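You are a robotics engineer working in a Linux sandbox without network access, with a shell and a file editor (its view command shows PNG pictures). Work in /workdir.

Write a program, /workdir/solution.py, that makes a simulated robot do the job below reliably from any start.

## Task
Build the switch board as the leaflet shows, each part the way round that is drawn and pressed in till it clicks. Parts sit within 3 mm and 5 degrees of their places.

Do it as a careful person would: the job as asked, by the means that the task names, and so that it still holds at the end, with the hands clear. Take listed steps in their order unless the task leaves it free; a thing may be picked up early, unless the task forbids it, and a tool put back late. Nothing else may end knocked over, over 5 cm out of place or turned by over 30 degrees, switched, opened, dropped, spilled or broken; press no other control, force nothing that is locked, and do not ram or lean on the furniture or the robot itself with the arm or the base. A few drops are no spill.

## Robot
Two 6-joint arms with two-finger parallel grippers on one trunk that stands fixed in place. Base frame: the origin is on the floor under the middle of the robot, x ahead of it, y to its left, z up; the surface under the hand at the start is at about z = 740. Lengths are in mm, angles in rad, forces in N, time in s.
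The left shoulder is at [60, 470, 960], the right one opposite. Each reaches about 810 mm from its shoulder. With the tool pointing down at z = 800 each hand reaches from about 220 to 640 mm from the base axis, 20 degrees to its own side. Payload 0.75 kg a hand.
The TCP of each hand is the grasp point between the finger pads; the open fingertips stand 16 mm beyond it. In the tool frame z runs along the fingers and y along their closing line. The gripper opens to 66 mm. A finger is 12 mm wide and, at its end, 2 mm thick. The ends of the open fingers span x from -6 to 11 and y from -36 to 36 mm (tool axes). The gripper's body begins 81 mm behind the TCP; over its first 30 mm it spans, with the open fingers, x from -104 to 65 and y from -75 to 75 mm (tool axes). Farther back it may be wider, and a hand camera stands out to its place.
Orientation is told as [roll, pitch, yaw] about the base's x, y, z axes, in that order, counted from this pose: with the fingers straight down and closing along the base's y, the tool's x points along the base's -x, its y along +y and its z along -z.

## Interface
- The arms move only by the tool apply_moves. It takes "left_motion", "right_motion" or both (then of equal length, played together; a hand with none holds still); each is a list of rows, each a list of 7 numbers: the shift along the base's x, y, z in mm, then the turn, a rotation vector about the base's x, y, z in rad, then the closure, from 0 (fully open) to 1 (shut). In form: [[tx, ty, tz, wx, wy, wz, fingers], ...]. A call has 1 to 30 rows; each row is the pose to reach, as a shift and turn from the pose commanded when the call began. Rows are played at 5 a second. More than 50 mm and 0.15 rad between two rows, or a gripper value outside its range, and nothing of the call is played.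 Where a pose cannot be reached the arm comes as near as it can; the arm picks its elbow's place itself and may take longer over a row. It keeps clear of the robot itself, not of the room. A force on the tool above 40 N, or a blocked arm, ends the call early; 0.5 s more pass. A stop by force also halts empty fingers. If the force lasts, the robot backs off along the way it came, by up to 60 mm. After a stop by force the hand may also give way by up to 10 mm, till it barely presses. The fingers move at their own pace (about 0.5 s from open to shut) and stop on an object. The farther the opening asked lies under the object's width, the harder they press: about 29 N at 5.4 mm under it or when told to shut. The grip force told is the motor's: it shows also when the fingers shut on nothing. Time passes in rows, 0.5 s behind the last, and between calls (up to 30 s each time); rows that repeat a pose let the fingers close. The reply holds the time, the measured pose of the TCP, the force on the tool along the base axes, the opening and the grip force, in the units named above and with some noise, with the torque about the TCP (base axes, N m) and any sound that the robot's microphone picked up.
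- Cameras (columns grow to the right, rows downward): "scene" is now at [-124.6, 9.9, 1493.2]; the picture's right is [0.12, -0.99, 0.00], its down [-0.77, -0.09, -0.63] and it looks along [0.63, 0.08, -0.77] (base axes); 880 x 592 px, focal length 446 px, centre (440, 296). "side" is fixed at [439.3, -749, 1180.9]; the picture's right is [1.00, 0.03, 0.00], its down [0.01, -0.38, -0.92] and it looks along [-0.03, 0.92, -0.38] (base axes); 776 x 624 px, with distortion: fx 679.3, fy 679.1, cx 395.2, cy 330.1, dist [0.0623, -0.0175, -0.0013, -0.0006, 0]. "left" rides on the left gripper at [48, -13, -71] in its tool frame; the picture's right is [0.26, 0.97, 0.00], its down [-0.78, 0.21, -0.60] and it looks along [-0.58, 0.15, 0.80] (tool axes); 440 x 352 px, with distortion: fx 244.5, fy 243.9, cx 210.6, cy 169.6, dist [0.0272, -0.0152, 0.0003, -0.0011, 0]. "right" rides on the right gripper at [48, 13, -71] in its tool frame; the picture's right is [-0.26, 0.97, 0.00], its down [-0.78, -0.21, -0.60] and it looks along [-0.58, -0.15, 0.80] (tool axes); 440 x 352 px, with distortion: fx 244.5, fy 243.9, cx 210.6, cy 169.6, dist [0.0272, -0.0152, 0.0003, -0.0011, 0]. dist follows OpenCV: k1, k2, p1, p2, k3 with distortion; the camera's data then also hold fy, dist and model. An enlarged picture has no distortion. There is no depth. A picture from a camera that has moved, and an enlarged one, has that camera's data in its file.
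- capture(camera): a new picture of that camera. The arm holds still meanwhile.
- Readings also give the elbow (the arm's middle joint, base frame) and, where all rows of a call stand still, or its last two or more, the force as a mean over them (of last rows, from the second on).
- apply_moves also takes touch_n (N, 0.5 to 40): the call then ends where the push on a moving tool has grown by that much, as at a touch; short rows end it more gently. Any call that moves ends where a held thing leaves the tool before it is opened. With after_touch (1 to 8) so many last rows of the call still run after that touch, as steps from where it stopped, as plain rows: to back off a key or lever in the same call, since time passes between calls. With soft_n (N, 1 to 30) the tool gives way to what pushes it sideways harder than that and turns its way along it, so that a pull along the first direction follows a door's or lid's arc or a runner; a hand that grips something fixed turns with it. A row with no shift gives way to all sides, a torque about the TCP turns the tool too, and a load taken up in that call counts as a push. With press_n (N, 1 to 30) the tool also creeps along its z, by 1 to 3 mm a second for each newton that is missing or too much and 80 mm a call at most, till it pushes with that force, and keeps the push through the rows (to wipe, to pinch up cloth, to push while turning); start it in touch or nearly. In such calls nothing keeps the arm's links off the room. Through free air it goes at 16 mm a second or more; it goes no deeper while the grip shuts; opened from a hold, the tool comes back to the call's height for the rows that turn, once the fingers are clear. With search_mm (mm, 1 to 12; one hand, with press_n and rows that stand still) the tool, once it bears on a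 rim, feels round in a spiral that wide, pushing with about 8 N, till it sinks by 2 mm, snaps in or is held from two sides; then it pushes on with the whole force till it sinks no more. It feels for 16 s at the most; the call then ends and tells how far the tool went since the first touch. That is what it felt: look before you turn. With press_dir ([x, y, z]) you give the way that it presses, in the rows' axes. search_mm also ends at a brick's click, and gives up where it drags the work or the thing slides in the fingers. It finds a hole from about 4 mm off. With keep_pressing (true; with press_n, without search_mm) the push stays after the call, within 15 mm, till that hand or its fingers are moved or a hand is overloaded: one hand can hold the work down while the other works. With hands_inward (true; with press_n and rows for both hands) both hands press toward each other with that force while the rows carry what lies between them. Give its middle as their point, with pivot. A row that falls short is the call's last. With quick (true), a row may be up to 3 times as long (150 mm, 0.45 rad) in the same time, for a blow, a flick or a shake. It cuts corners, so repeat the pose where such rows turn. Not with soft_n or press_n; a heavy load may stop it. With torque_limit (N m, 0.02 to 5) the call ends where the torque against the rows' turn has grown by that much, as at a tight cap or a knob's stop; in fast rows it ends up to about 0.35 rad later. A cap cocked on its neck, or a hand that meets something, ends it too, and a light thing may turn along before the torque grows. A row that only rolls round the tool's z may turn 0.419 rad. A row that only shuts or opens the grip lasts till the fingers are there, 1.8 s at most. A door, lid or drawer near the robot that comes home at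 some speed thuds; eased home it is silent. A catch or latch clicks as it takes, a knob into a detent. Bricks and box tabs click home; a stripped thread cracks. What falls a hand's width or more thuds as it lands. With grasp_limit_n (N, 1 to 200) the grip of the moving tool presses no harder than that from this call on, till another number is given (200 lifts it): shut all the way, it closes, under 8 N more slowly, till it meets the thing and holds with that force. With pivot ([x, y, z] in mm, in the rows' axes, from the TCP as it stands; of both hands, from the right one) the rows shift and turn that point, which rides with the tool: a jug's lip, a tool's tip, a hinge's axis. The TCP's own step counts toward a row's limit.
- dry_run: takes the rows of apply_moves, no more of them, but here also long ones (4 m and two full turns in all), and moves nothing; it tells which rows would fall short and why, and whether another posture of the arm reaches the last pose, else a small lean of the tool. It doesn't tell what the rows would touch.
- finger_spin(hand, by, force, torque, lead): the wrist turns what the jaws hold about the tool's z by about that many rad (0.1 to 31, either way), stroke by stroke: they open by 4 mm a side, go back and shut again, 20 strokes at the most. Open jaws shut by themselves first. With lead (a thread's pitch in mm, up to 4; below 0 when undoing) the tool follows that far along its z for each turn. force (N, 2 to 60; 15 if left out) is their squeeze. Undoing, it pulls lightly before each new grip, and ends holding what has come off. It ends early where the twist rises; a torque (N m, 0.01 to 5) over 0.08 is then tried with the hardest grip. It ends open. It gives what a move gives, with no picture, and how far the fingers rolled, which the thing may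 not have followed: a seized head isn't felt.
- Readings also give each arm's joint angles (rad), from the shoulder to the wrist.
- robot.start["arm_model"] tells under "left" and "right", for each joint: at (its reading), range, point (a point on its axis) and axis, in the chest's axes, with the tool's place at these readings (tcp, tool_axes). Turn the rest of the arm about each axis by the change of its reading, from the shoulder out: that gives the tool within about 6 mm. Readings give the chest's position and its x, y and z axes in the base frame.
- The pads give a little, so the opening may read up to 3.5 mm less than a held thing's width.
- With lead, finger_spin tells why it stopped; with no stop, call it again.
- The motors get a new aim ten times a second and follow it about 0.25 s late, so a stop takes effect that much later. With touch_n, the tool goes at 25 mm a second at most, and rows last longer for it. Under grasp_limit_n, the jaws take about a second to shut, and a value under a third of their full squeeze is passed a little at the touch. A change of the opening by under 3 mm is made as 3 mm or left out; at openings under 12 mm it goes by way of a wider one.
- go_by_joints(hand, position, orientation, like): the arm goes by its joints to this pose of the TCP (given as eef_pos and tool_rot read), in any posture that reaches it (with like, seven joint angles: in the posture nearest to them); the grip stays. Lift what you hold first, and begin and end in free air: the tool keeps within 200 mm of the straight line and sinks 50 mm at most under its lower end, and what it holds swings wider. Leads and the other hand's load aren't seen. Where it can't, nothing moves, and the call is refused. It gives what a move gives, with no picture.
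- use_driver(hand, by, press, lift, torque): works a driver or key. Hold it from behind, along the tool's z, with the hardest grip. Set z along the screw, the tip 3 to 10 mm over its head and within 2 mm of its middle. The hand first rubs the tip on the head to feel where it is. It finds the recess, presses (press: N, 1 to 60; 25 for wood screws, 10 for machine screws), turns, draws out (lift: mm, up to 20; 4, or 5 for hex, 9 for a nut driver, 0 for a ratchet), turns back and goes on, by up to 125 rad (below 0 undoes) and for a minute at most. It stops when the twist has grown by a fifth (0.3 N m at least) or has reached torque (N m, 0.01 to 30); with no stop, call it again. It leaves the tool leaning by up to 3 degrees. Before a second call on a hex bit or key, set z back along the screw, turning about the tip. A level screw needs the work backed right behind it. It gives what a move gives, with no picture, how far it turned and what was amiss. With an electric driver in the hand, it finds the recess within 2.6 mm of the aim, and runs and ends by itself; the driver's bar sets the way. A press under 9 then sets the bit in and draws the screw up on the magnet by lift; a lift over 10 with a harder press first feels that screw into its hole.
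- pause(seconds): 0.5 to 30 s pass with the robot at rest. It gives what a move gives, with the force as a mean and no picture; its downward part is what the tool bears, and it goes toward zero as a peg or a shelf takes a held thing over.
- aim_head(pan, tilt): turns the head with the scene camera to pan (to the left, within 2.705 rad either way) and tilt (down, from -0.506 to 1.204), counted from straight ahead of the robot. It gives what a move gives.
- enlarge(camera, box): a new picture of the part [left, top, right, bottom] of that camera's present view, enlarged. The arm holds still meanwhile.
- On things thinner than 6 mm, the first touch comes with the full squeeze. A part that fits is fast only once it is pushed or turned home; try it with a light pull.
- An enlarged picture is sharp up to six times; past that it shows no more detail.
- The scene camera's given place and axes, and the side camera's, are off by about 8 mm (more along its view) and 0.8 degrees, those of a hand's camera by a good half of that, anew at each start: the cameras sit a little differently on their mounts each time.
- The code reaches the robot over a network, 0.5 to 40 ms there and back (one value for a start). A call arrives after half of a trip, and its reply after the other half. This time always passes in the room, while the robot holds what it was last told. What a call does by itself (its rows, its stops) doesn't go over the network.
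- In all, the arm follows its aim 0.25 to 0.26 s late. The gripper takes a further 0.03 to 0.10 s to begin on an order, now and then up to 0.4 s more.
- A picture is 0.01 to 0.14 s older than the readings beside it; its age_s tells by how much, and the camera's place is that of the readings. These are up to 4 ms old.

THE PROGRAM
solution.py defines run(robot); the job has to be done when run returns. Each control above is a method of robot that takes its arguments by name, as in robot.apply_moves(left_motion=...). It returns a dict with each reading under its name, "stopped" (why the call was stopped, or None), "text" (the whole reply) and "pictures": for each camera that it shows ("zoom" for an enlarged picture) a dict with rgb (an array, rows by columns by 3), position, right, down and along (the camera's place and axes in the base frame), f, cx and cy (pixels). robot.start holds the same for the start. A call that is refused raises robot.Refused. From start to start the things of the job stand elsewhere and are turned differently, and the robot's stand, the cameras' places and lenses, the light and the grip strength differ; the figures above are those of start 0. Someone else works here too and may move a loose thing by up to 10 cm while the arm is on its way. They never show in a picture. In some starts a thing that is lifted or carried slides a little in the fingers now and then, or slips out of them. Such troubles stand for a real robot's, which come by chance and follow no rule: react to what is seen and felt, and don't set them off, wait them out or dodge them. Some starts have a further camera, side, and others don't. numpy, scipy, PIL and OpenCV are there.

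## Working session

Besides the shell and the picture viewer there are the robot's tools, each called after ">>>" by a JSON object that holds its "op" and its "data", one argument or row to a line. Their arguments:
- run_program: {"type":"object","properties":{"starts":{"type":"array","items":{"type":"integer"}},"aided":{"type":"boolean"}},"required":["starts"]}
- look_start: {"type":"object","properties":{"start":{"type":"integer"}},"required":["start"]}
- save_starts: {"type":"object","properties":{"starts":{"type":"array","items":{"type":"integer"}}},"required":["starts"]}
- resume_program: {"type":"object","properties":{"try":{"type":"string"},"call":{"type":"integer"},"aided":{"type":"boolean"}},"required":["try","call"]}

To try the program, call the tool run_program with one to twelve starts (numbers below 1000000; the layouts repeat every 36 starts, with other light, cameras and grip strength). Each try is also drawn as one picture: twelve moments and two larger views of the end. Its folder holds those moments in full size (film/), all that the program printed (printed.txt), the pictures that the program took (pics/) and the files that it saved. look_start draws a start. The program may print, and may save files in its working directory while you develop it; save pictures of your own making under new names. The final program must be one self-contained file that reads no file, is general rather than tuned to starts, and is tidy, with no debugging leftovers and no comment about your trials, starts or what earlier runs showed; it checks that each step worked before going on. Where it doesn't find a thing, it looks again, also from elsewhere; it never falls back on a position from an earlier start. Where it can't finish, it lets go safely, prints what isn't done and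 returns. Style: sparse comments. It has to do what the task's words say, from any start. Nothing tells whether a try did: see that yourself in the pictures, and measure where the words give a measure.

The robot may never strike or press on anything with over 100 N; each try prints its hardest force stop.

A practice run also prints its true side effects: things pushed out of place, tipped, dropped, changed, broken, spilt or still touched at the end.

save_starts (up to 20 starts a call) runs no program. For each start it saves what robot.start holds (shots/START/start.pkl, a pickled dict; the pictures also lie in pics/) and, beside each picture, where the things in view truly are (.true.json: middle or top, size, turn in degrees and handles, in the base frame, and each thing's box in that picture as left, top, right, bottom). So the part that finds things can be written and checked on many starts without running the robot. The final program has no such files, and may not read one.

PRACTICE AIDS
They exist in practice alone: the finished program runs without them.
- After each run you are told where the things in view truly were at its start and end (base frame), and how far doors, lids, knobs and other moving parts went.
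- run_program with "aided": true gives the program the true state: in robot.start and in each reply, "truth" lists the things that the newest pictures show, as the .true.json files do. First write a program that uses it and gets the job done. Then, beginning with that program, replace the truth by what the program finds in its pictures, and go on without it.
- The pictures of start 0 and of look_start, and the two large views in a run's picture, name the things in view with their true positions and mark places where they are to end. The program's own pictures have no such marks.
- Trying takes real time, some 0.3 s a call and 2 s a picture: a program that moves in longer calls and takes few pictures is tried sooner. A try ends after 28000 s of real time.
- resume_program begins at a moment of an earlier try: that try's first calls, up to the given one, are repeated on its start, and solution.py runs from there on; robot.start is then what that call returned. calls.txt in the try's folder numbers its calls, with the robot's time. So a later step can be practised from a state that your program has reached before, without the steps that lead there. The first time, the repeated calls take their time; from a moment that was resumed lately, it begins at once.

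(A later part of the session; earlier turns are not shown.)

```bash
cd /workdir && cat src/arm.py src/plan.py
```

```text
from kin import *


# ---------------------------------------------------------------- one arm

DOWN = pose(turn=np.pi * Y)
JOINT_STIFFNESS = np.array([43, 265, 227, 78, 37, 10.4]) * 1000.0
JOINT_SAG = np.array([23.3, 6.07, 2.58, 12.5, 26.2, 96]) / 1e6
JOINT_SLACK = np.array([2.5, 11, 5, 2.2, 4, 2.5]) / 1000
HAND_WEIGHT, ELBOW_WEIGHT = 5.8, 3.3
FIRST_DOUBT = np.diag(np.repeat([0.035, 0.035, 12, 0.015, 1, 0.008], 3) ** 2)


class Setback(Exception):
    """A step did not work out and has to be tried afresh."""


def gap(goal, T, point=(0, 0, 0)):
    """Shift of a point and turn, both along the base axes, that take T to goal."""
    return np.r_[apply(goal, point) - apply(T, point), rotvec(goal @ inv(T))]


def between(A, B, share):
    T = pose(turn=share * rotvec(B @ inv(A))) @ A
    T[:3, 3] = A[:3, 3] + share * (B - A)[:3, 3]
    return T


class Arm:
    """Moves one arm in true poses: learns its calibration errors and takes up the slack in its joints."""

    def __init__(self, robot, side, heard):
        self.robot, self.side, self.heard = robot, side, heard
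        self.errors, self.doubt, self.parked = np.zeros(18), FIRST_DOUBT, False
        self.read(robot.start)
        self.anchor()
        self.closure = 1 - min(self.opening, 66) / 66
        self.camera = View(robot.start['pictures'][side])
        self.told_mount = inv(forward(side, self.q)) @ self.camera.told
        self.mount, self.mount_score = self.told_mount, 0.3

    def read(self, reply):
        self.q = np.delete(reply[self.side + '_joint angles'], 2)
        T = pose(reply[self.side + '_eef_pos'], Rotation.from_euler('xyz', reply[self.side + '_tool_rot']).as_rotvec())
        self.sharpen(T @ DOWN)
        self.opening = reply[self.side + '_opening']
        self.force = np.array(reply[self.side + '_contact_force'])
        self.reply = reply
        for line in reply['text'].splitlines():
            if line.startswith('heard'):
                self.heard.update({sound: line.count(sound) for sound in ('snap', 'pop')})
                print('   ', line)  # DEV

    def sharpen(self, T):
        """Refines the rounded joint readings with a reading of the tool's pose."""
        scale = np.repeat([0.15, 0.0007], 3)
        A = np.vstack([jacobian(self.side, self.q) / scale[:, None], np.eye(6) / 0.0015])
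        miss = np.r_[gap(T, forward(self.side, self.q)) / scale, np.zeros(6)]
        self.q = self.q + np.linalg.lstsq(A, miss, rcond=None)[0]

    def tool_at(self, q):
        e = self.errors
        foot = pose(shoulder(self.side))
        return foot @ pose(e[6:9], e[9:12]) @ inv(foot) @ forward(self.side, q + e[:6]) @ pose(e[12:15], e[15:])

    def solve(self, T):
        """Joint readings for true tool poses, and the spare reach."""
        e = self.errors
        foot = pose(shoulder(self.side))
        local = foot @ inv(pose(e[6:9], e[9:12])) @ inv(foot) @ T @ inv(pose(e[12:15], e[15:]))
        q, spare = inverse(self.side, local, Q_HIGH[1] + e[1])
        return q - e[:6], spare

    def solve_near(self, T, like):
        q = self.solve(T)[0] + self.errors[:6]
        postures = [posture - self.errors[:6] for posture in (q, np.r_[q[:3], q[3] + np.pi, -q[4], q[5] + np.pi])]
        return like + min((wrap(posture - like) for posture in postures), key=lambda change: np.abs(change).sum())

    @property
    def tool(self):
        return self.tool_at(self.q)

    def sensitivity(self):
        T, base = self.tool, np.eye(6)
        base[:3, 3:] = np.cross(np.eye(3), T[:3, 3] - shoulder(self.side)).T
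        return np.c_[jacobian(self.side, self.q + self.errors[:6]), base, np.kron(np.eye(2), T[:3, :3])]

    def learn(self, true_tool, cov):
        """Updates the joint, base and tool errors from one measured pose of the tool."""
        prior = self.errors
        for _ in range(3):
            H = self.sensitivity()
            gain = self.doubt @ H.T @ np.linalg.inv(H @ self.doubt @ H.T + cov + np.diag(np.repeat([0.6, 0.003], 3) ** 2))
            self.errors = prior + gain @ (gap(true_tool, self.tool) + H @ (self.errors - prior))
        self.doubt = self.doubt - gain @ H @ self.doubt + 2e-4 * FIRST_DOUBT

    def give(self, q):
        """How far the joints sag under the arm's weight, and how far friction keeps them behind their aim."""
        torque = -HAND_WEIGHT * jacobian(self.side, q, -145 * Z)[2]
        torque[1] += ELBOW_WEIGHT * (UPPER_ARM[0] * np.cos(q[1]) + UPPER_ARM[2] * np.sin(q[1]))
        slack = JOINT_SLACK.copy()
        slack[1] += 1e-6 * abs(torque[1])
        return torque * JOINT_SAG, slack

    def anchor(self):
        self.aim, self.way = self.q - self.give(self.q)[0], np.zeros(6)

    def follow(self, path, opening=None, force=(0, 0, 0), free=True, **options):
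        """Plays a list of joint targets, each led by sag and slack and by the spring of the given force."""
        if opening is not None:
            self.closure = float(np.clip(1 - opening / 66, 0, 1))
        aims, before = [], self.q
        for q in path:
            moving = np.abs(q - before) > 0.001
            self.way, before = np.where(moving, np.sign(q - before), self.way), np.where(moving, q, before)
            sag, slack = self.give(q)
            spring = np.array(force, float) @ jacobian(self.side, q, TIP)[:3] / JOINT_STIFFNESS
            aims.append(np.clip(q - sag + self.way * slack + spring, Q_LOW, Q_HIGH))
        rows = []
        for a, b in zip([self.aim] + aims, aims):
            for count in itertools.count(int(np.abs(b - a).max() / 0.25) + 1):
                line = np.linspace(a, b, count + 1)
                poses = [forward(self.side, q) for q in line]
                steps = np.array([gap(B, A) for A, B in zip(poses, poses[1:])])
                if norm(steps[:, :3]).max() < 45 and norm(steps[:, 3:]).max() < 0.145:
                    break
            rows += list(line[1:])
        last = norm(steps[-1, :3]) + 200 * norm(steps[-1, 3:])
        rows += rows[-1:] * (4 if last > 12 else 2 if last > 2 else 1)
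        start = self.q
        for k in range(0, len(rows), 30):
            origin = forward(self.side, self.aim)
            self.aim = rows[k:k + 30][-1]
            self.play([gap(forward(self.side, q), origin) for q in rows[k:k + 30]], **options)
        LOG.append(dict(side=self.side, goal=path[-1], aim=self.aim, way=self.way, q=self.q, start=start, free=free, tool=self.tool, force=self.force, push=force, text=self.reply['text'], tag=TAG[0]))  # DEV
        if free:
            sag, slack = self.give(self.q)
            lead = self.aim + sag - self.q
            moved = (self.q - start) * self.way > 0.002
            self.aim = self.aim + 0.7 * (np.where(moved, self.way * slack, np.clip(lead, -slack, slack)) - lead)

    def play(self, rows, **options):
        motion = [[*map(float, row), self.closure] for row in rows]
        reply = self.robot.apply_moves(**{self.side + '_motion': motion}, **options)
        self.read(reply)
        if reply['stopped'] or 'out of reach' in reply['text']:
            self.anchor()
            raise Setback(reply['stopped'] or 'a pose was out of reach')

    def line(self, start, goal, step=30.0):
        """Joint targets on the straight way from the given joint angles to a tool pose."""
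        A = self.tool_at(start)
        miss = gap(goal, A)
        count = int(max(norm(miss[:3]) / step, norm(miss[3:]) / 0.12)) + 1
        path = [start]
        for k in range(count):
            path.append(self.solve_near(between(A, goal, (k + 1) / count), path[-1]))
        return path[1:]

    def move(self, goal, step=30.0, **options):
        self.follow(self.line(self.q, goal, step), **options)

    def lift(self, height, step=8.0):
        self.move(raised(self.tool, height), step)

    def within_reach(self, goal, pivot):
        """Leans a tool pose about a point by as little as brings it within reach."""
        about, axis = pose(pivot), np.cross(unit((pivot - shoulder(self.side)) * (1, 1, 0)), Z)
        for angle in np.arange(0, 0.13, 0.01):
            leaning = about @ pose(turn=angle * axis) @ inv(about) @ goal
            if self.solve(leaning)[1] > 2.5:
                return leaning
        raise Setback('the place is out of reach with this grip')

    def lower(self, goal, within=0.8):
        """Comes down on a pose in ever smaller steps, since a joint that turns back is less exact."""
        for attempt in range(8):
            miss = gap(goal, self.tool, TIP)
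            if max(norm(miss[:2]), abs(miss[2]), 40 * norm(miss[3:])) < within * (1 + 0.2 * max(attempt - 4, 0)):
                return
            self.move(raised(goal, 0.27 * max(-miss[2] - 1, 0)), 2 + abs(miss[2]) / 5)

    def grip(self, opening, **options):
        self.closure = float(np.clip(1 - opening / 66, 0, 1))
        self.play(np.zeros((2, 6)), **options)

    def look(self, things=(), margin=5):
        """A picture of the hand camera's whole view, or enlarged on some things."""
        size = self.camera.size
        half = middle = size / 2
        if things:
            self.camera.T = self.tool @ self.mount
            points = np.vstack([apply(T, lattice(shape.low - margin, shape.high + margin)) for shape, T in things])
            pixels = np.clip(self.camera.project(points), 0, size)
            half = max((np.ptp(pixels, axis=0) / size).max(), 0.2) * size / 2
            middle = np.clip((pixels.min(0) + pixels.max(0)) / 2, half, size - half)
        box = np.r_[middle - half, middle + half].tolist()
        view = View(self.robot.enlarge(camera=self.side, box=box)['pictures']['zoom'])
        self.sharpen(view.told @ inv(self.told_mount))
        view.T = self.tool @ self.mount
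        mask(view, fingers(self.tool, self.opening), 2)
        LOG.append(dict(side=self.side, pic=1, T=view.T, tool=self.tool, q=self.q, opening=self.opening, tag=TAG[0], time=self.reply['time_s']))  # DEV
        return view

    def calibrate_camera(self):
        """Finds the true mount of the hand camera from the outline of the open fingers."""
        view = self.look()
        view.hidden[:] = 0
        whole, ends = ([finger(side, length, self.opening) for side in (-1, 1)] for length in (70, 36))
        tool, shape = flat(0, 0, 1000) @ DOWN, Shape(*whole).tracing(*ends)
        view.T = tool @ self.told_mount
        fit = max((search(view, [(shape, np.eye(4))], pose(depth * view.T[:3, 2]) @ tool, np.repeat([8, 0.006], 3), 55)
                   for depth in (-16, -8, 0, 8, 16)), key=lambda f: f.score)
        print('camera', self.side, round(fit.score, 2))  # DEV
        if fit.score > self.mount_score:
            self.mount, self.mount_score = inv(fit.T) @ view.T, fit.score

    def locate(self, things, held=()):
        """Takes a picture, and learns from the known things in it where the hand truly is."""
        view = self.look()
        mask(view, fingers(self.tool, self.opening) + list(held))
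        H, pivot = self.sensitivity(), pose(self.tool[:3, 3])
        for doubt, least in ((self.doubt, 0.3), (self.doubt + 0.1 * FIRST_DOUBT, 0.45)):
            spread = H @ doubt @ H.T + np.diag(np.repeat([1.5, 0.007], 3) ** 2)
            sigma = 1.5 * np.sqrt(np.diag(spread))
            reach = np.clip(2.5 * norm(sigma[:3]), 10, 80)
            fit = search(view, placed(inv(pivot), things), pivot, sigma, reach, count=2 + int(reach / 10))
            seen = pivot @ inv(fit.T) @ self.tool
            miss = gap(seen, self.tool)
            print('locate', self.side, round(fit.score, 2), fit.count, round(reach), miss[:3].round(1), np.degrees(miss[3:]).round(1))  # DEV
            if fit.score > least and fit.count > 60 and miss @ np.linalg.solve(spread + 4 * fit.cov, miss) < 30:
                self.doubt = doubt
                self.learn(seen, 4 * fit.cov)
                break
        view.T = self.tool @ self.mount
        mask(view, fingers(self.tool, self.opening), 2)
        return view


LOG, TAG = [], [None]  # DEV
from world import *


# ---------------------------------------------------------------- choosing grips

HOVER = 35.0
REGRIP_COST = 1.0


def handles(kind):
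    """Pairs of faces to hold: middle x and y, heading, width, lowest z, room along the faces, cost."""
    across = np.pi / 2
    if kind == 'frame':
        return ([(0, 0, across, 11.4, 2.5, 45, 0)] +
                [(x, y, across, 18.1, -3.7, 8, 1) for x, y in ((74, 67.5), (74, 0), (-74, 0))] +
                [(x, y, 0, 13.9, -3.7, 8, 1.2) for x in (-ROW, ROW) for y in (-95, 95)])
    if kind == 'cover':
        return ([(0, y, across, 43.9, -3.5, 0, 0.3) for y in (-16, 16)] +
                [(77.5, y, across, 19, -3.5, 12, 0.5 + y / 200) for y in (0, 67.5)] +
                [(-77.5, y, across, 19, -3.5, 0, 0.6) for y in (-15, 15)] +
                [(x, y, 0, 15.3, -3.5, 0, 0.8 if min(x, y) > 0 else 1.1) for x in (-ROW, ROW) for y in (-98.3, 98.3)])
    if kind == 'knob':
        return [(0, 0, 0, 29, 3.5, 0, 0)]
    length, width = (SHAPES[kind].high - SHAPES[kind].low)[:2]
    z = 8.5 if 'link' in kind else 10.5 if kind == 'fuse carrier' else 21
    diagonal = np.hypot(length, width)
    return ([(0, 0, 0, width, z, max(length / 2 - 9, 0), 0.3 * (width > length + 5)),
             (0, 0, across, length, z, max(width / 2 - 9, 0), 0.3 * (length > width + 5))] +
            [(0, 0, s * np.arctan2(length, width), diagonal, z, None, 2.5 + 1.5 * (diagonal > 56)) for s in (-1, 1)])


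class Grip:
    """A pose of the tool in a part's axes."""

    def __init__(self, tool, width, cost, by_corners):
        self.tool, self.width, self.cost = tool, width, cost
        self.opening, self.squeeze = min(width + 10, 66), 9 if by_corners else 200
        self.fingers, self.hand = apply(tool, finger_points(self.opening)), apply(tool, HAND_POINTS)


@functools.cache
def grips(kind):
    shape, found = SHAPES[kind], []
    for x, y, heading, width, z, room, cost in handles(kind):
        tilts = np.radians([0, 15, 30, 40, 48, 55] + ([135] if room is not None and shape.radius < 60 else []))
        for tilt, turn, slide in itertools.product({*tilts, *-tilts}, (0, np.pi), {0, room or 0, -(room or 0)}):
            if slide * tilt <= 0:
                ahead = slide + (6 * np.sin(tilt) * abs(np.sin(tilt)) if room is None or kind == 'knob' else 0)
                height = z + (5 * abs(np.sin(tilt)) if abs(tilt) < 2 else 2)
                tip = apply(flat(x, y, height, heading + turn), ahead * X)
                price = cost + 0.3 * abs(slide) / max(room or 0, 13) + 0.25 * tilt ** 2 + 0.15 * tilt
                found.append(Grip(hand(tip, heading + turn, tilt), width, price, room is None))
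    return [grip for grip in found if shape.distance(grip.fingers).min() > 1 and shape.distance(grip.hand).min() > 6]


def strain(arm, tools):
    """How awkward each tool pose is for an arm; infinite where it, or the way down to it, is out of reach."""
    q, spare = arm.solve(np.array([tools, raised(tools, HOVER)]))
    spare = spare.min(0)
    margin = np.minimum(q - Q_LOW, Q_HIGH - q)[..., 3:].min((0, -1))
    margin = np.minimum(margin, np.minimum(q[..., 4] - 0.25, 2.8 - q[..., 2]).min(0))
    cost = 4 * np.exp(-np.maximum(spare, 0) / 9) + np.exp(-np.maximum(margin, 0) / 0.12) + 0.06 * q[0, ..., 3] ** 2
    return np.where((spare > 3) & (margin > 0.05) & (np.abs(q[0] - q[1]).max(-1) < 0.5), cost, np.inf)


def crowding(terrain, fingers, body):
    """How near the fingers and the hand come to other things; infinite where they would touch."""
    free = (terrain.clearance(fingers, 0) > 0.5) & (terrain.clearance(body, 4) > 5)
    near = np.clip(-terrain.clearance(fingers, 4) / 4, 0, 1) + np.clip(1 - terrain.clearance(body, 12) / 14, 0, 1.5)
    return np.where(free, 0.7 * near, np.inf)


def hold_costs(arms, terrain, poses, options):
    """Cost of holding a part at each pose with each arm and grip."""
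    poses = np.array(poses)
    costs = np.stack([strain(arm, poses[:, None] @ np.array([grip.tool for grip in options])) for arm in arms], 1)
    for k, grip in enumerate(options):
        rows = np.flatnonzero(np.isfinite(costs[..., k]).any(1))
        turns, shifts = np.float32(poses[rows, :3, :3].transpose(0, 2, 1)), np.float32(poses[rows, None, :3, 3])
        points = (np.float32(p) @ turns + shifts for p in (grip.fingers, grip.hand))
        costs[rows, :, k] += crowding(terrain, *points)[:, None] + grip.cost / 2
    return costs.reshape(len(poses), -1)


class Transfer:
    """The next carry on the cheapest way of a thing to its seat: there at once, or to a place for a new grip."""

    def __init__(self, arms, terrain, thing, seat, release, regrip=True):
        options, turns = grips(thing.kind), symmetries(thing.kind)
        leans = [np.eye(4)] + [pose(turn=(x, -0.045, 0)) for x in (-0.045, 0, 0.045) if not thing.large]
        goals = [seat @ lean @ turn for lean in leans for turn in turns]
        starts = [thing.T @ turn for turn in turns]
        taking = hold_costs(arms, terrain, starts, options)
        high, low = (hold_costs(arms, terrain, raised(goals, share * release), options) for share in (1, 0.7))
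        leaving = np.minimum(high + 0.8, low)
        leaving[len(turns):] += 1.5
        goals, final = goals[:len(turns)] * len(leans), len(goals)
        if regrip and (taking.min(0) + leaving.min(0)).min() > leaving.min() + REGRIP_COST + 0.4:
            places = terrain.free_places(thing, SIDES_UP[:1] if tilt_of(thing.T) < 0.6 else SIDES_UP[:5])
            if places:
                holding, onward = hold_costs(arms, terrain, places, options), leaving.min(0)
                for _ in range(3):
                    staging = holding + (holding + onward).min(1, keepdims=True) + REGRIP_COST
                    onward = np.minimum(onward, staging.min(0))
                goals, leaving = goals + places, np.vstack([leaving, staging])
        total = taking.min(0) + leaving.min(0)
        best = total.argmin()
        self.thing, self.cost, self.terrain = thing, total[best], terrain
        self.arm, self.grip = arms[best // len(options)], options[best % len(options)]
        self.start, self.goal = starts[taking[:, best].argmin()], goals[leaving[:, best].argmin()]
        self.final = leaving[:, best].argmin() < final


def pressing_poses(kind):
    """Tool poses in a part's axes that push on it evenly, each with its opening."""
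    top = {'frame': 11.7, 'cover': 0, 'regulator': 28.3, 'switch': 28.9, 'bell push': 31.5}.get(kind, SHAPES[kind].high[2])
    for heading, tilt in itertools.product(np.arange(24) * np.pi / 12, np.radians([-55, -48, -40, -30, -15, 0, 15, 30, 40, 48, 55])):
        along_x, along_y = abs(np.sin(heading)) + 1e-6, abs(np.cos(heading)) + 1e-6
        spread = {'regulator': 11, 'fuse base': min(17.5 / along_x, 8 / along_y), 'cover': 14.5 / along_x}.get(kind, 0)
        if spread < 30:
            tip = apply(flat(0, 0, top + 5 * abs(np.sin(tilt)), heading), 5 * np.cos(tilt) * np.sign(tilt) * X)
            yield hand(tip, heading, tilt), max(2 * spread - 1.4, 0), tilt ** 2 + 0.1 * tilt + 0.3 * (0 < spread < 11)


def plan_press(arms, terrain, thing, avoid):
    """The arm, the tool pose in the part's axes and the opening that suit best to press a part home."""
    tools, openings, costs = map(np.array, zip(*pressing_poses(thing.kind)))
    placed_tools = thing.T @ tools
    tips = np.array([apply(raised(T, 1), finger_points(opening)) for T, opening in zip(placed_tools, openings)])
    costs += crowding(terrain, tips, np.array([apply(T, HAND_POINTS) for T in placed_tools]))
    for T in avoid:
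        costs += 1.5 * np.exp(-np.square(tools - T)[:, :3, :3].sum((1, 2)) / 0.3)
    totals = np.array([costs + strain(arm, placed_tools) + 3 * np.exp(-np.maximum(spare, 0) / 15)
                       + 0.1 * np.abs(q - arm.q).max(1) + 0.6 * arm.parked
                       for arm in arms for q, spare in [arm.solve(placed_tools)]])
    if np.isinf(totals.min()):
        raise Setback(f'no hand can press the {thing.kind}')
    which, best = divmod(totals.argmin(), len(tools))
    return arms[which], tools[best], openings[best]


def route(arm, terrain, goal, points):
    """Joint targets that lift the hand, take it across at the lowest safe level and lower it to the goal."""
    for level in range(790, 1090, 20):
        start, end = (raised(T, max(0, level - apply(T, TIP)[2])) for T in (arm.tool, goal))
        rise, over = arm.line(arm.q, start), arm.solve(end)[0]
        across = np.linspace(rise[-1], over, int(np.abs((over - rise[-1]) * (2, 2, 1.5, 1, 1, 1)).max() / 0.13) + 2)
        tips = np.array([apply(arm.tool_at(q), TIP) for q in across])
        dip = np.maximum(np.linspace(*tips[[0, -1], 2], len(tips)) - tips[:, 2], 0)
        across[:, 1] -= dip / norm(tips[:, :2] - shoulder(arm.side)[:2])
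        room = terrain.clearance(np.array([apply(arm.tool_at(q), points) for q in across]), 12)
        if room.min() > 12:
            corners = [[q, q] if apply(T, TIP)[2] < level - 5 else [] for q, T in ((rise[-1], arm.tool), (over, goal))]
            return rise + corners[0] + list(across[1:]) + corners[1] + arm.line(over, goal, 22)
    raise Setback('there is no free way for the hand')
```

```bash
cd /workdir && cat src/geom.py src/track.py src/kin.py
```

```text
import collections
import copy
import functools
import itertools

import cv2
import numpy as np
from scipy.optimize import linear_sum_assignment
from scipy.spatial import ConvexHull
from scipy.spatial.transform import Rotation

BENCH_Z = 740.0
BATTEN_Z = BENCH_Z + 14
X, Y, Z = np.eye(3)


# ---------------------------------------------------------------- poses

def pose(shift=(0, 0, 0), turn=(0, 0, 0)):
    T = np.eye(4)
    T[:3, :3] = cv2.Rodrigues(np.array(turn, float))[0]
    T[:3, 3] = shift
    return T


def flat(x, y, z, yaw=0.0):
    return pose((x, y, z), (0, 0, yaw))


def raised(T, height):
    return pose(height * Z) @ T


def inv(T):
    out = np.eye(4)
    out[:3, :3] = T[:3, :3].T
    out[:3, 3] = -T[:3, :3].T @ T[:3, 3]
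    return out


def apply(T, points):
    return np.asarray(points, float) @ T[:3, :3].T + T[:3, 3]


def rotvec(T):
    return Rotation.from_matrix(T[:3, :3]).as_rotvec()


def twist(T):
    return np.r_[T[:3, 3], rotvec(T)]


def yaw_of(T):
    return np.arctan2(T[1, 0] - T[0, 1], T[0, 0] + T[1, 1])


def tilt_of(T):
    return np.arccos(np.clip(T[2, 2], -1, 1))


def wrap(angle, period=2 * np.pi):
    return (angle + period / 2) % period - period / 2


def norm(v):
    return np.linalg.norm(v, axis=-1)


def unit(v):
    return v / np.maximum(norm(v), 1e-9)[..., None]
from geom import *


# ---------------------------------------------------------------- shapes

PAINT = {
    'bench': (105, 135, 115), 'white': (240, 245, 233), 'black': (40, 44, 42), 'slate': (68, 72, 72),
    'grey': (168, 178, 176), 'steel': (135, 142, 145), 'knob': (100, 108, 112), 'beige': (235, 222, 168),
    'blue': (48, 80, 160), 'green': (48, 135, 64), 'brass': (160, 135, 50), 'red': (215, 80, 78),
    'orange': (225, 150, 62), 'wood': (122, 80, 54), 'pine': (132, 98, 60), 'mark': (62, 64, 63),
}
PAINTS = list(PAINT)
COLOURS = np.array(list(PAINT.values()), float)
Solid = collections.namedtuple('Solid', 'paint corners rounding', defaults=[0.0])


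def block(paint, length, width, z0, z1, x=0.0, y=0.0, rounding=0.0):
    corners = itertools.product((x - length / 2, x + length / 2), (y - width / 2, y + width / 2), (z0, z1))
    return Solid(paint, np.array(list(corners)), rounding)


def disc(paint, diameter, z0, z1, x=0.0, y=0.0, sides=12, top=None):
    a = np.arange(sides) * 2 * np.pi / sides
    outward = np.c_[np.cos(a), np.sin(a)] / (1 + np.cos(np.pi / sides))
    rings = [np.c_[(x, y) + d * outward, np.full(sides, z)] for d, z in ((diameter, z0), (top or diameter, z1))]
    return Solid(paint, np.vstack(rings))


class Shape:
    """A rigid thing made of painted convex solids."""

    def __init__(self, *solids):
        planes, paints, first, edges = [], [], [], []
        for paint, corners, rounding in solids:
            hull = ConvexHull(corners)
            faces, face_of = np.unique(hull.equations.round(5) + 0.0, axis=0, return_inverse=True)
            first.append(len(planes))
            planes += list(faces)
            paints += [PAINTS.index(paint)] * len(faces)
            for i, k in itertools.product(range(len(face_of)), range(3)):
                sides = face_of[[i, hull.neighbors[i, k]]]
                if sides[0] < sides[1]:
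                    edges.append([*corners[np.delete(hull.simplices[i], k)], *(rounding * faces[sides, :3])])
        self.planes, self.paints, self.first = np.array(planes), np.array(paints), np.array(first)
        self.edges = np.array(edges)
        self.solids = [solid.corners for solid in solids]
        self.corners = np.vstack(self.solids)
        self.low, self.high = self.corners.min(0), self.corners.max(0)
        self.middle, self.radius = (self.low + self.high) / 2, norm(self.high - self.low) / 2

    def tracing(self, *solids):
        """The same shape, to be fitted by the edges of these solids alone."""
        shape = copy.copy(self)
        shape.edges = Shape(*solids).edges
        return shape

    def edge_points(self, eye, pixel, spacing):
        """Points along the crisp edges, their directions, and the shift to where each edge shows if it is rounded."""
        step = pixel * spacing
        counts = np.diff(np.r_[0, np.cumsum(norm(self.edges[:, 1] - self.edges[:, 0])) / step].round()).astype(int)
        which = np.repeat(np.arange(len(counts)), counts)
        share = (np.arange(len(which)) - (np.cumsum(counts) - counts)[which] + 0.5) / counts[which]
        a, b, m, n = self.edges[which].transpose(1, 0, 2)
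        points = a + share[:, None] * (b - a)
        facing_m, facing_n = (((eye - points) * normal).sum(1, keepdims=True) for normal in (m, n))
        bulge = np.where(facing_m * facing_n < 0, m * abs(facing_n) + n * abs(facing_m), m + n)
        crisp = (np.minimum(facing_m, facing_n)[:, 0] < 0) | (norm(m) < 2.5 * pixel)
        return np.array([points, unit(b - a), norm(m)[:, None] * unit(bulge) - m - n])[:, crisp]

    def cast(self, origin, rays):
        """Distance to the first face that each ray meets, and that face."""
        slope = rays @ self.planes[:, :3].T + 1e-12
        t = -(self.planes[:, :3] @ origin + self.planes[:, 3]) / slope
        entering = np.where(slope < 0, t, -1e9)
        enter = np.maximum.reduceat(entering, self.first, axis=1)
        leave = np.minimum.reduceat(np.where(slope > 0, t, 1e9), self.first, axis=1)
        depth = np.where((enter < leave) & (enter > 0), enter, 1e9).min(1)
        return depth, np.abs(entering - depth[:, None]).argmin(1)

    def distance(self, points):
        """Lower bound of the distance from the surface, negative inside."""
        d = points @ self.planes[:, :3].T + self.planes[:, 3]
        return np.maximum.reduceat(d, self.first, axis=1).min(1)


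def cast(things, origin, rays):
    """Depth, paint, face normal and owner of what each ray meets among (shape, pose) pairs."""
    depth = (BENCH_Z - origin[2]) / np.minimum(rays[:, 2], -1e-3)
    depth, paint, owner = depth + 30, np.zeros(len(rays), int), np.full(len(rays), -1)
    normal = np.tile(Z, (len(rays), 1))
    for k, (shape, T) in enumerate(things):
        centre = apply(T, shape.middle) - origin
        near = np.flatnonzero(centre @ centre - np.maximum(rays @ centre, 0) ** 2 < shape.radius ** 2)
        if len(near):
            d, face = shape.cast(apply(inv(T), origin), rays[near] @ T[:3, :3])
            hit = d < depth[near]
            near, face = near[hit], face[hit]
            depth[near], paint[near], owner[near] = d[hit], shape.paints[face], k
            normal[near] = shape.planes[face, :3] @ T[:3, :3].T
    return depth, paint, normal, owner


def shaded(paint, normal):
    return COLOURS[paint] * (0.64 + 0.36 * np.maximum(normal[:, 2:], 0))


# ---------------------------------------------------------------- fitting shapes to pictures

class View:
    """A picture without distortion, and the pose of its camera."""

    def __init__(self, picture, blur=0.7):
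        self.rgb = cv2.GaussianBlur(picture['rgb'].astype(np.float32), (0, 0), blur)
        self.f = picture['f']
        self.centre = np.array([picture['cx'], picture['cy']]) - 0.5
        self.size = np.array(self.rgb.shape[1::-1])
        self.told = np.eye(4)
        axes = np.c_[picture['right'], picture['down'], picture['along']]
        self.told[:3] = np.c_[Rotation.from_matrix(axes).as_matrix(), picture['position']]
        self.T = self.told
        self.hidden = np.zeros(self.rgb.shape[:2], np.uint8)

    def project(self, points):
        p = apply(inv(self.T), points)
        return self.centre + self.f * p[..., :2] / np.maximum(p[..., 2:], 1.0)

    def rays(self, pixels):
        return unit(np.c_[(pixels - self.centre) / self.f, np.ones(len(pixels))]) @ self.T[:3, :3].T

    def sample(self, pixels, image=None):
        grid = pixels.astype(np.float32).reshape(len(pixels), -1, 2)
        image = self.rgb if image is None else image
        out = cv2.remap(image, grid, None, cv2.INTER_LINEAR, borderMode=cv2.BORDER_REPLICATE)
        return out.reshape(pixels.shape[:-1] + image.shape[2:])

    def shows(self, pixels, border=3):
        inside = ((pixels > border) & (pixels < self.size - 1 - border)).all(-1)
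        column, row = np.moveaxis(np.clip(pixels.round().astype(int), 0, self.size - 1), -1, 0)
        return inside & (self.hidden[row, column] == 0)


class Outline:
    """The edges of some things that a view should show, with the change of colour across each."""

    def __init__(self, view, things, others=(), spacing=4.0):
        self.view = view
        origin = view.T[:3, 3]
        parts = []
        for shape, T in things:
            eye = apply(inv(T), origin)
            p, d, shift = shape.edge_points(eye, norm(shape.middle - eye) / view.f, spacing)
            parts.append([apply(T, p), d @ T[:3, :3].T, apply(T, p + shift)])
        sharp, along, points = np.concatenate(parts, axis=1)
        keep = view.shows(view.project(sharp)) & (norm(np.cross(along, unit(sharp - origin))) > 0.3)
        scene = list(things) + list(others)
        keep[keep] = cast(scene, origin, unit(sharp[keep] - origin))[0] > norm(sharp[keep] - origin) - 0.3
        sharp, along, points = sharp[keep], along[keep], points[keep]
        pixels = view.project(sharp)
        across = unit(view.project(sharp + 0.1 * along) - pixels)[:, ::-1] * (1, -1)
        (depth0, paint0, normal0, _), (depth1, paint1, normal1, _) = (
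            cast(scene, origin, view.rays(pixels + side * across)) for side in (-1.5, 1.5))
        step = shaded(paint1, normal1) - shaded(paint0, normal0)
        keep = (paint0 != paint1) | (norm(normal1 - normal0) > 0.6) | (np.abs(depth1 - depth0) > 25)
        self.points, self.across, self.step = points[keep], across[keep], step[keep]
        self.pixels = view.project(self.points)

    def strength(self, slope):
        """How well colour slopes, given per edge point, agree with the expected change."""
        expected = np.einsum('nkc,nc->nk', slope, unit(self.step).astype(np.float32))
        doubt = np.clip(1.2 - norm(self.step) / 90, 0.0, 0.8)[:, None]
        return np.maximum(expected, doubt * norm(slope))

    def best_shifts(self, reach, count):
        """The shifts in the picture, up to reach pixels, at which the edges match best."""
        stride = max(1.0, reach / 14)
        image = cv2.GaussianBlur(self.view.rgb, (0, 0), 0.6 * stride)
        line = np.arange(-np.ceil(reach / stride), np.ceil(reach / stride) + 1) * stride
        shifts = np.stack(np.meshgrid(line, line), -1).reshape(-1, 2)
        at, half = self.pixels[:, None] + shifts, stride * self.across[:, None]
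        s = self.strength(self.view.sample(at + half, image) - self.view.sample(at - half, image))
        score = (s / (s + 30)).mean(0) * (1 - 0.15 * (norm(shifts) / reach) ** 2)
        grid = score.reshape(len(line), -1)
        peaks = np.flatnonzero(grid >= cv2.dilate(grid, np.ones((3, 3))))
        return shifts[peaks[np.argsort(-score[peaks])[:count]]]

    def find(self, reach):
        """Offsets and weights of the three best edges across each point."""
        line = np.arange(-np.ceil(reach) - 2, np.ceil(reach) + 3)
        at = self.pixels[:, None] + line[:, None] * self.across[:, None]
        side = self.across[:, None, ::-1] * (1, -1)
        profile = sum(self.view.sample(at + k * side) for k in (-1, 0, 1)) / 3
        s = self.strength(profile[:, 2:] - profile[:, :-2])
        before, middle, after = s[:, :-2], s[:, 1:-1], s[:, 2:]
        peak = (middle > before) & (middle >= after) & (middle > 4)
        offset = line[2:-2] + 0.5 * (after - before) / np.maximum(2 * middle - before - after, 1e-3) * peak
        weight = peak * middle ** 2 / (middle ** 2 + (9 + 0.12 * norm(self.step)[:, None]) ** 2)
        best = np.argsort(-weight, axis=1)[:, :3]
        return np.take_along_axis(offset, best, 1), np.take_along_axis(weight, best, 1)


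def placed(T, things):
    return [(shape, T @ local) for shape, local in things]


class Fit:
    """Pose of a rigid group of things that best matches the edges in the views.

    sigma says how far (mm, rad) the pose may lie from the prior, along the prior's own axes."""

    def __init__(self, views, things, prior, sigma, others=(), start=None, reaches=(6, 3, 2), spacing=4.0):
        self.T = prior if start is None else start
        self.score, self.count = 0.0, 0
        stiffness = np.diag(1 / np.square(sigma))
        self.cov = np.linalg.inv(stiffness)
        for reach in reaches:
            outlines = [Outline(view, placed(self.T, things), others, spacing) for view in views]
            found = [(o, apply(inv(self.T), o.points), *o.find(reach)) for o in outlines if len(o.points) > 5]
            if not found:
                self.score, self.count = 0.0, 0
                return
            for width in np.geomspace(reach * 0.7, max(0.6, reach * 0.2), 5):
                J, miss, weight = (np.concatenate(x) for x in zip(*(self.terms(*f, width) for f in found)))
                H = (J.T * weight) @ J / width ** 2 + stiffness
                step = np.linalg.solve(H, (J.T * weight) @ miss / width ** 2 - stiffness @ twist(inv(prior) @ self.T))
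                self.T = self.T @ pose(step[:3], step[3:])
            self.score, self.count, self.cov = weight.mean(), len(weight), np.linalg.inv(H)

    def terms(self, outline, local, offsets, weights, width):
        view = outline.view
        C = inv(view.T) @ self.T
        p = apply(C, local)
        pixels = view.centre + view.f * p[:, :2] / p[:, 2:]
        miss = offsets - ((pixels - outline.pixels) * outline.across).sum(1)[:, None]
        weights = weights * np.exp(-0.5 * (miss / width) ** 2)
        slope = np.c_[outline.across, -(outline.across * p[:, :2]).sum(1) / p[:, 2]] * view.f / p[:, 2:] @ C[:3, :3]
        mean = (miss * weights).sum(1) / (weights.sum(1) + 1e-9)
        return np.c_[slope, np.cross(local, slope)], mean, weights.max(1)


def search(view, things, prior, sigma, reach, others=(), count=4):
    """The best fit in one view when the things may show up to reach pixels from where they are expected."""
    outline = Outline(view, placed(prior, things), others, spacing=6)
    starts = [prior]
    if len(outline.points) > 10:
        depth = np.median(apply(inv(view.T), outline.points)[:, 2])
        starts = [pose(view.T[:3, :2] @ shift * depth / view.f) @ prior for shift in outline.best_shifts(reach, count)]
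    reaches = (12, 7, 4, 2) if reach > 20 else (6, 3, 2)
    return max((Fit([view], things, prior, sigma, others, start, reaches) for start in starts), key=lambda f: f.score)


def mask(view, things, margin=4):
    """Leaves the part of a view that these things cover out of all fits."""
    u, v = np.meshgrid(np.arange(0, view.size[0], 4) + 1.5, np.arange(0, view.size[1], 4) + 1.5)
    covered = cast(things, view.T[:3, 3], view.rays(np.c_[u.ravel(), v.ravel()]))[3].reshape(u.shape) >= 0
    covered = cv2.resize(covered.astype(np.uint8), None, fx=4, fy=4, interpolation=cv2.INTER_NEAREST)
    view.hidden = cv2.dilate(covered, np.ones((2 * margin + 1,) * 2))[:view.size[1], :view.size[0]]
from parts import *


# ---------------------------------------------------------------- arm kinematics

SIDES = {'left': -1, 'right': 1}
UPPER_ARM, FOREARM, HAND = np.array([59.55, 0, 300]), 300.0, 199.8
Q_LOW = np.array([-3.05, -1.81, 0.26, -3.05, -1.83, -3.05])
Q_HIGH = np.array([3.05, 1.2217, 3.10, 3.05, 2.19, 3.05])


def shoulder(side):
    return np.array([60.0, -470.0 * SIDES[side], 960.0])


def chain(side, q):
    """Tool pose, and a point and the axis of each joint."""
    s = SIDES[side]
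    T, points, axes = np.eye(4), [], []
    for offset, axis, angle in zip((shoulder(side), 0 * Z, UPPER_ARM, FOREARM * Z, 0 * Z, 0 * Z),
                                   (s * Z, Y, Y, s * Z, Y, s * Z), q):
        T = T @ pose(offset, axis * angle)
        points.append(T[:3, 3])
        axes.append(T[:3, :3] @ axis)
    return T @ pose(HAND * Z), np.array(points), np.array(axes)


def forward(side, q):
    return chain(side, q)[0]


def jacobian(side, q, point=(0, 0, 0)):
    T, points, axes = chain(side, q)
    return np.c_[np.cross(axes, apply(T, point) - points), axes].T


def inverse(side, T, lift_limit):
    """Joint angles for tool poses, and the spare reach of the wrist in mm."""
    s = SIDES[side]
    x, y, high = np.moveaxis(T[..., :3, 3] - HAND * T[..., :3, 2] - shoulder(side), -1, 0)
    heading, out = np.arctan2(y, x), np.hypot(x, y)
    upper, bend = norm(UPPER_ARM), np.arctan2(UPPER_ARM[0], UPPER_ARM[2])
    elbow_out, elbow_high = upper * np.sin(lift_limit + bend), upper * np.cos(lift_limit + bend)
    limit = np.where(high > 2 * elbow_high, np.sqrt(np.maximum((upper + FOREARM) ** 2 - high ** 2, 1)),
                     elbow_out + np.sqrt(np.maximum(FOREARM ** 2 - (high - elbow_high) ** 2, 1)))
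    spare, out = limit - out, np.minimum(out, limit - 0.5)
    span = np.clip(np.hypot(out, high), 10, upper + FOREARM - 0.01)
    lift = np.arctan2(out, high) - np.arccos((upper ** 2 + span ** 2 - FOREARM ** 2) / (2 * upper * span)) - bend
    elbow = np.arccos((span ** 2 - upper ** 2 - FOREARM ** 2) / (2 * upper * FOREARM)) + bend
    h, pitch = heading[..., None], (lift + elbow)[..., None]
    outward = np.cos(h) * T[..., 0, :3] + np.sin(h) * T[..., 1, :3]
    a = np.cos(pitch) * outward - np.sin(pitch) * T[..., 2, :3]
    b = np.cos(h) * T[..., 1, :3] - np.sin(h) * T[..., 0, :3]
    c = np.sin(pitch) * outward + np.cos(pitch) * T[..., 2, :3]
    return np.stack([s * heading, lift, elbow, s * np.arctan2(b[..., 2], a[..., 2]),
                     np.arccos(np.clip(c[..., 2], -1, 1)), s * np.arctan2(c[..., 1], -c[..., 0])], -1), spare
```

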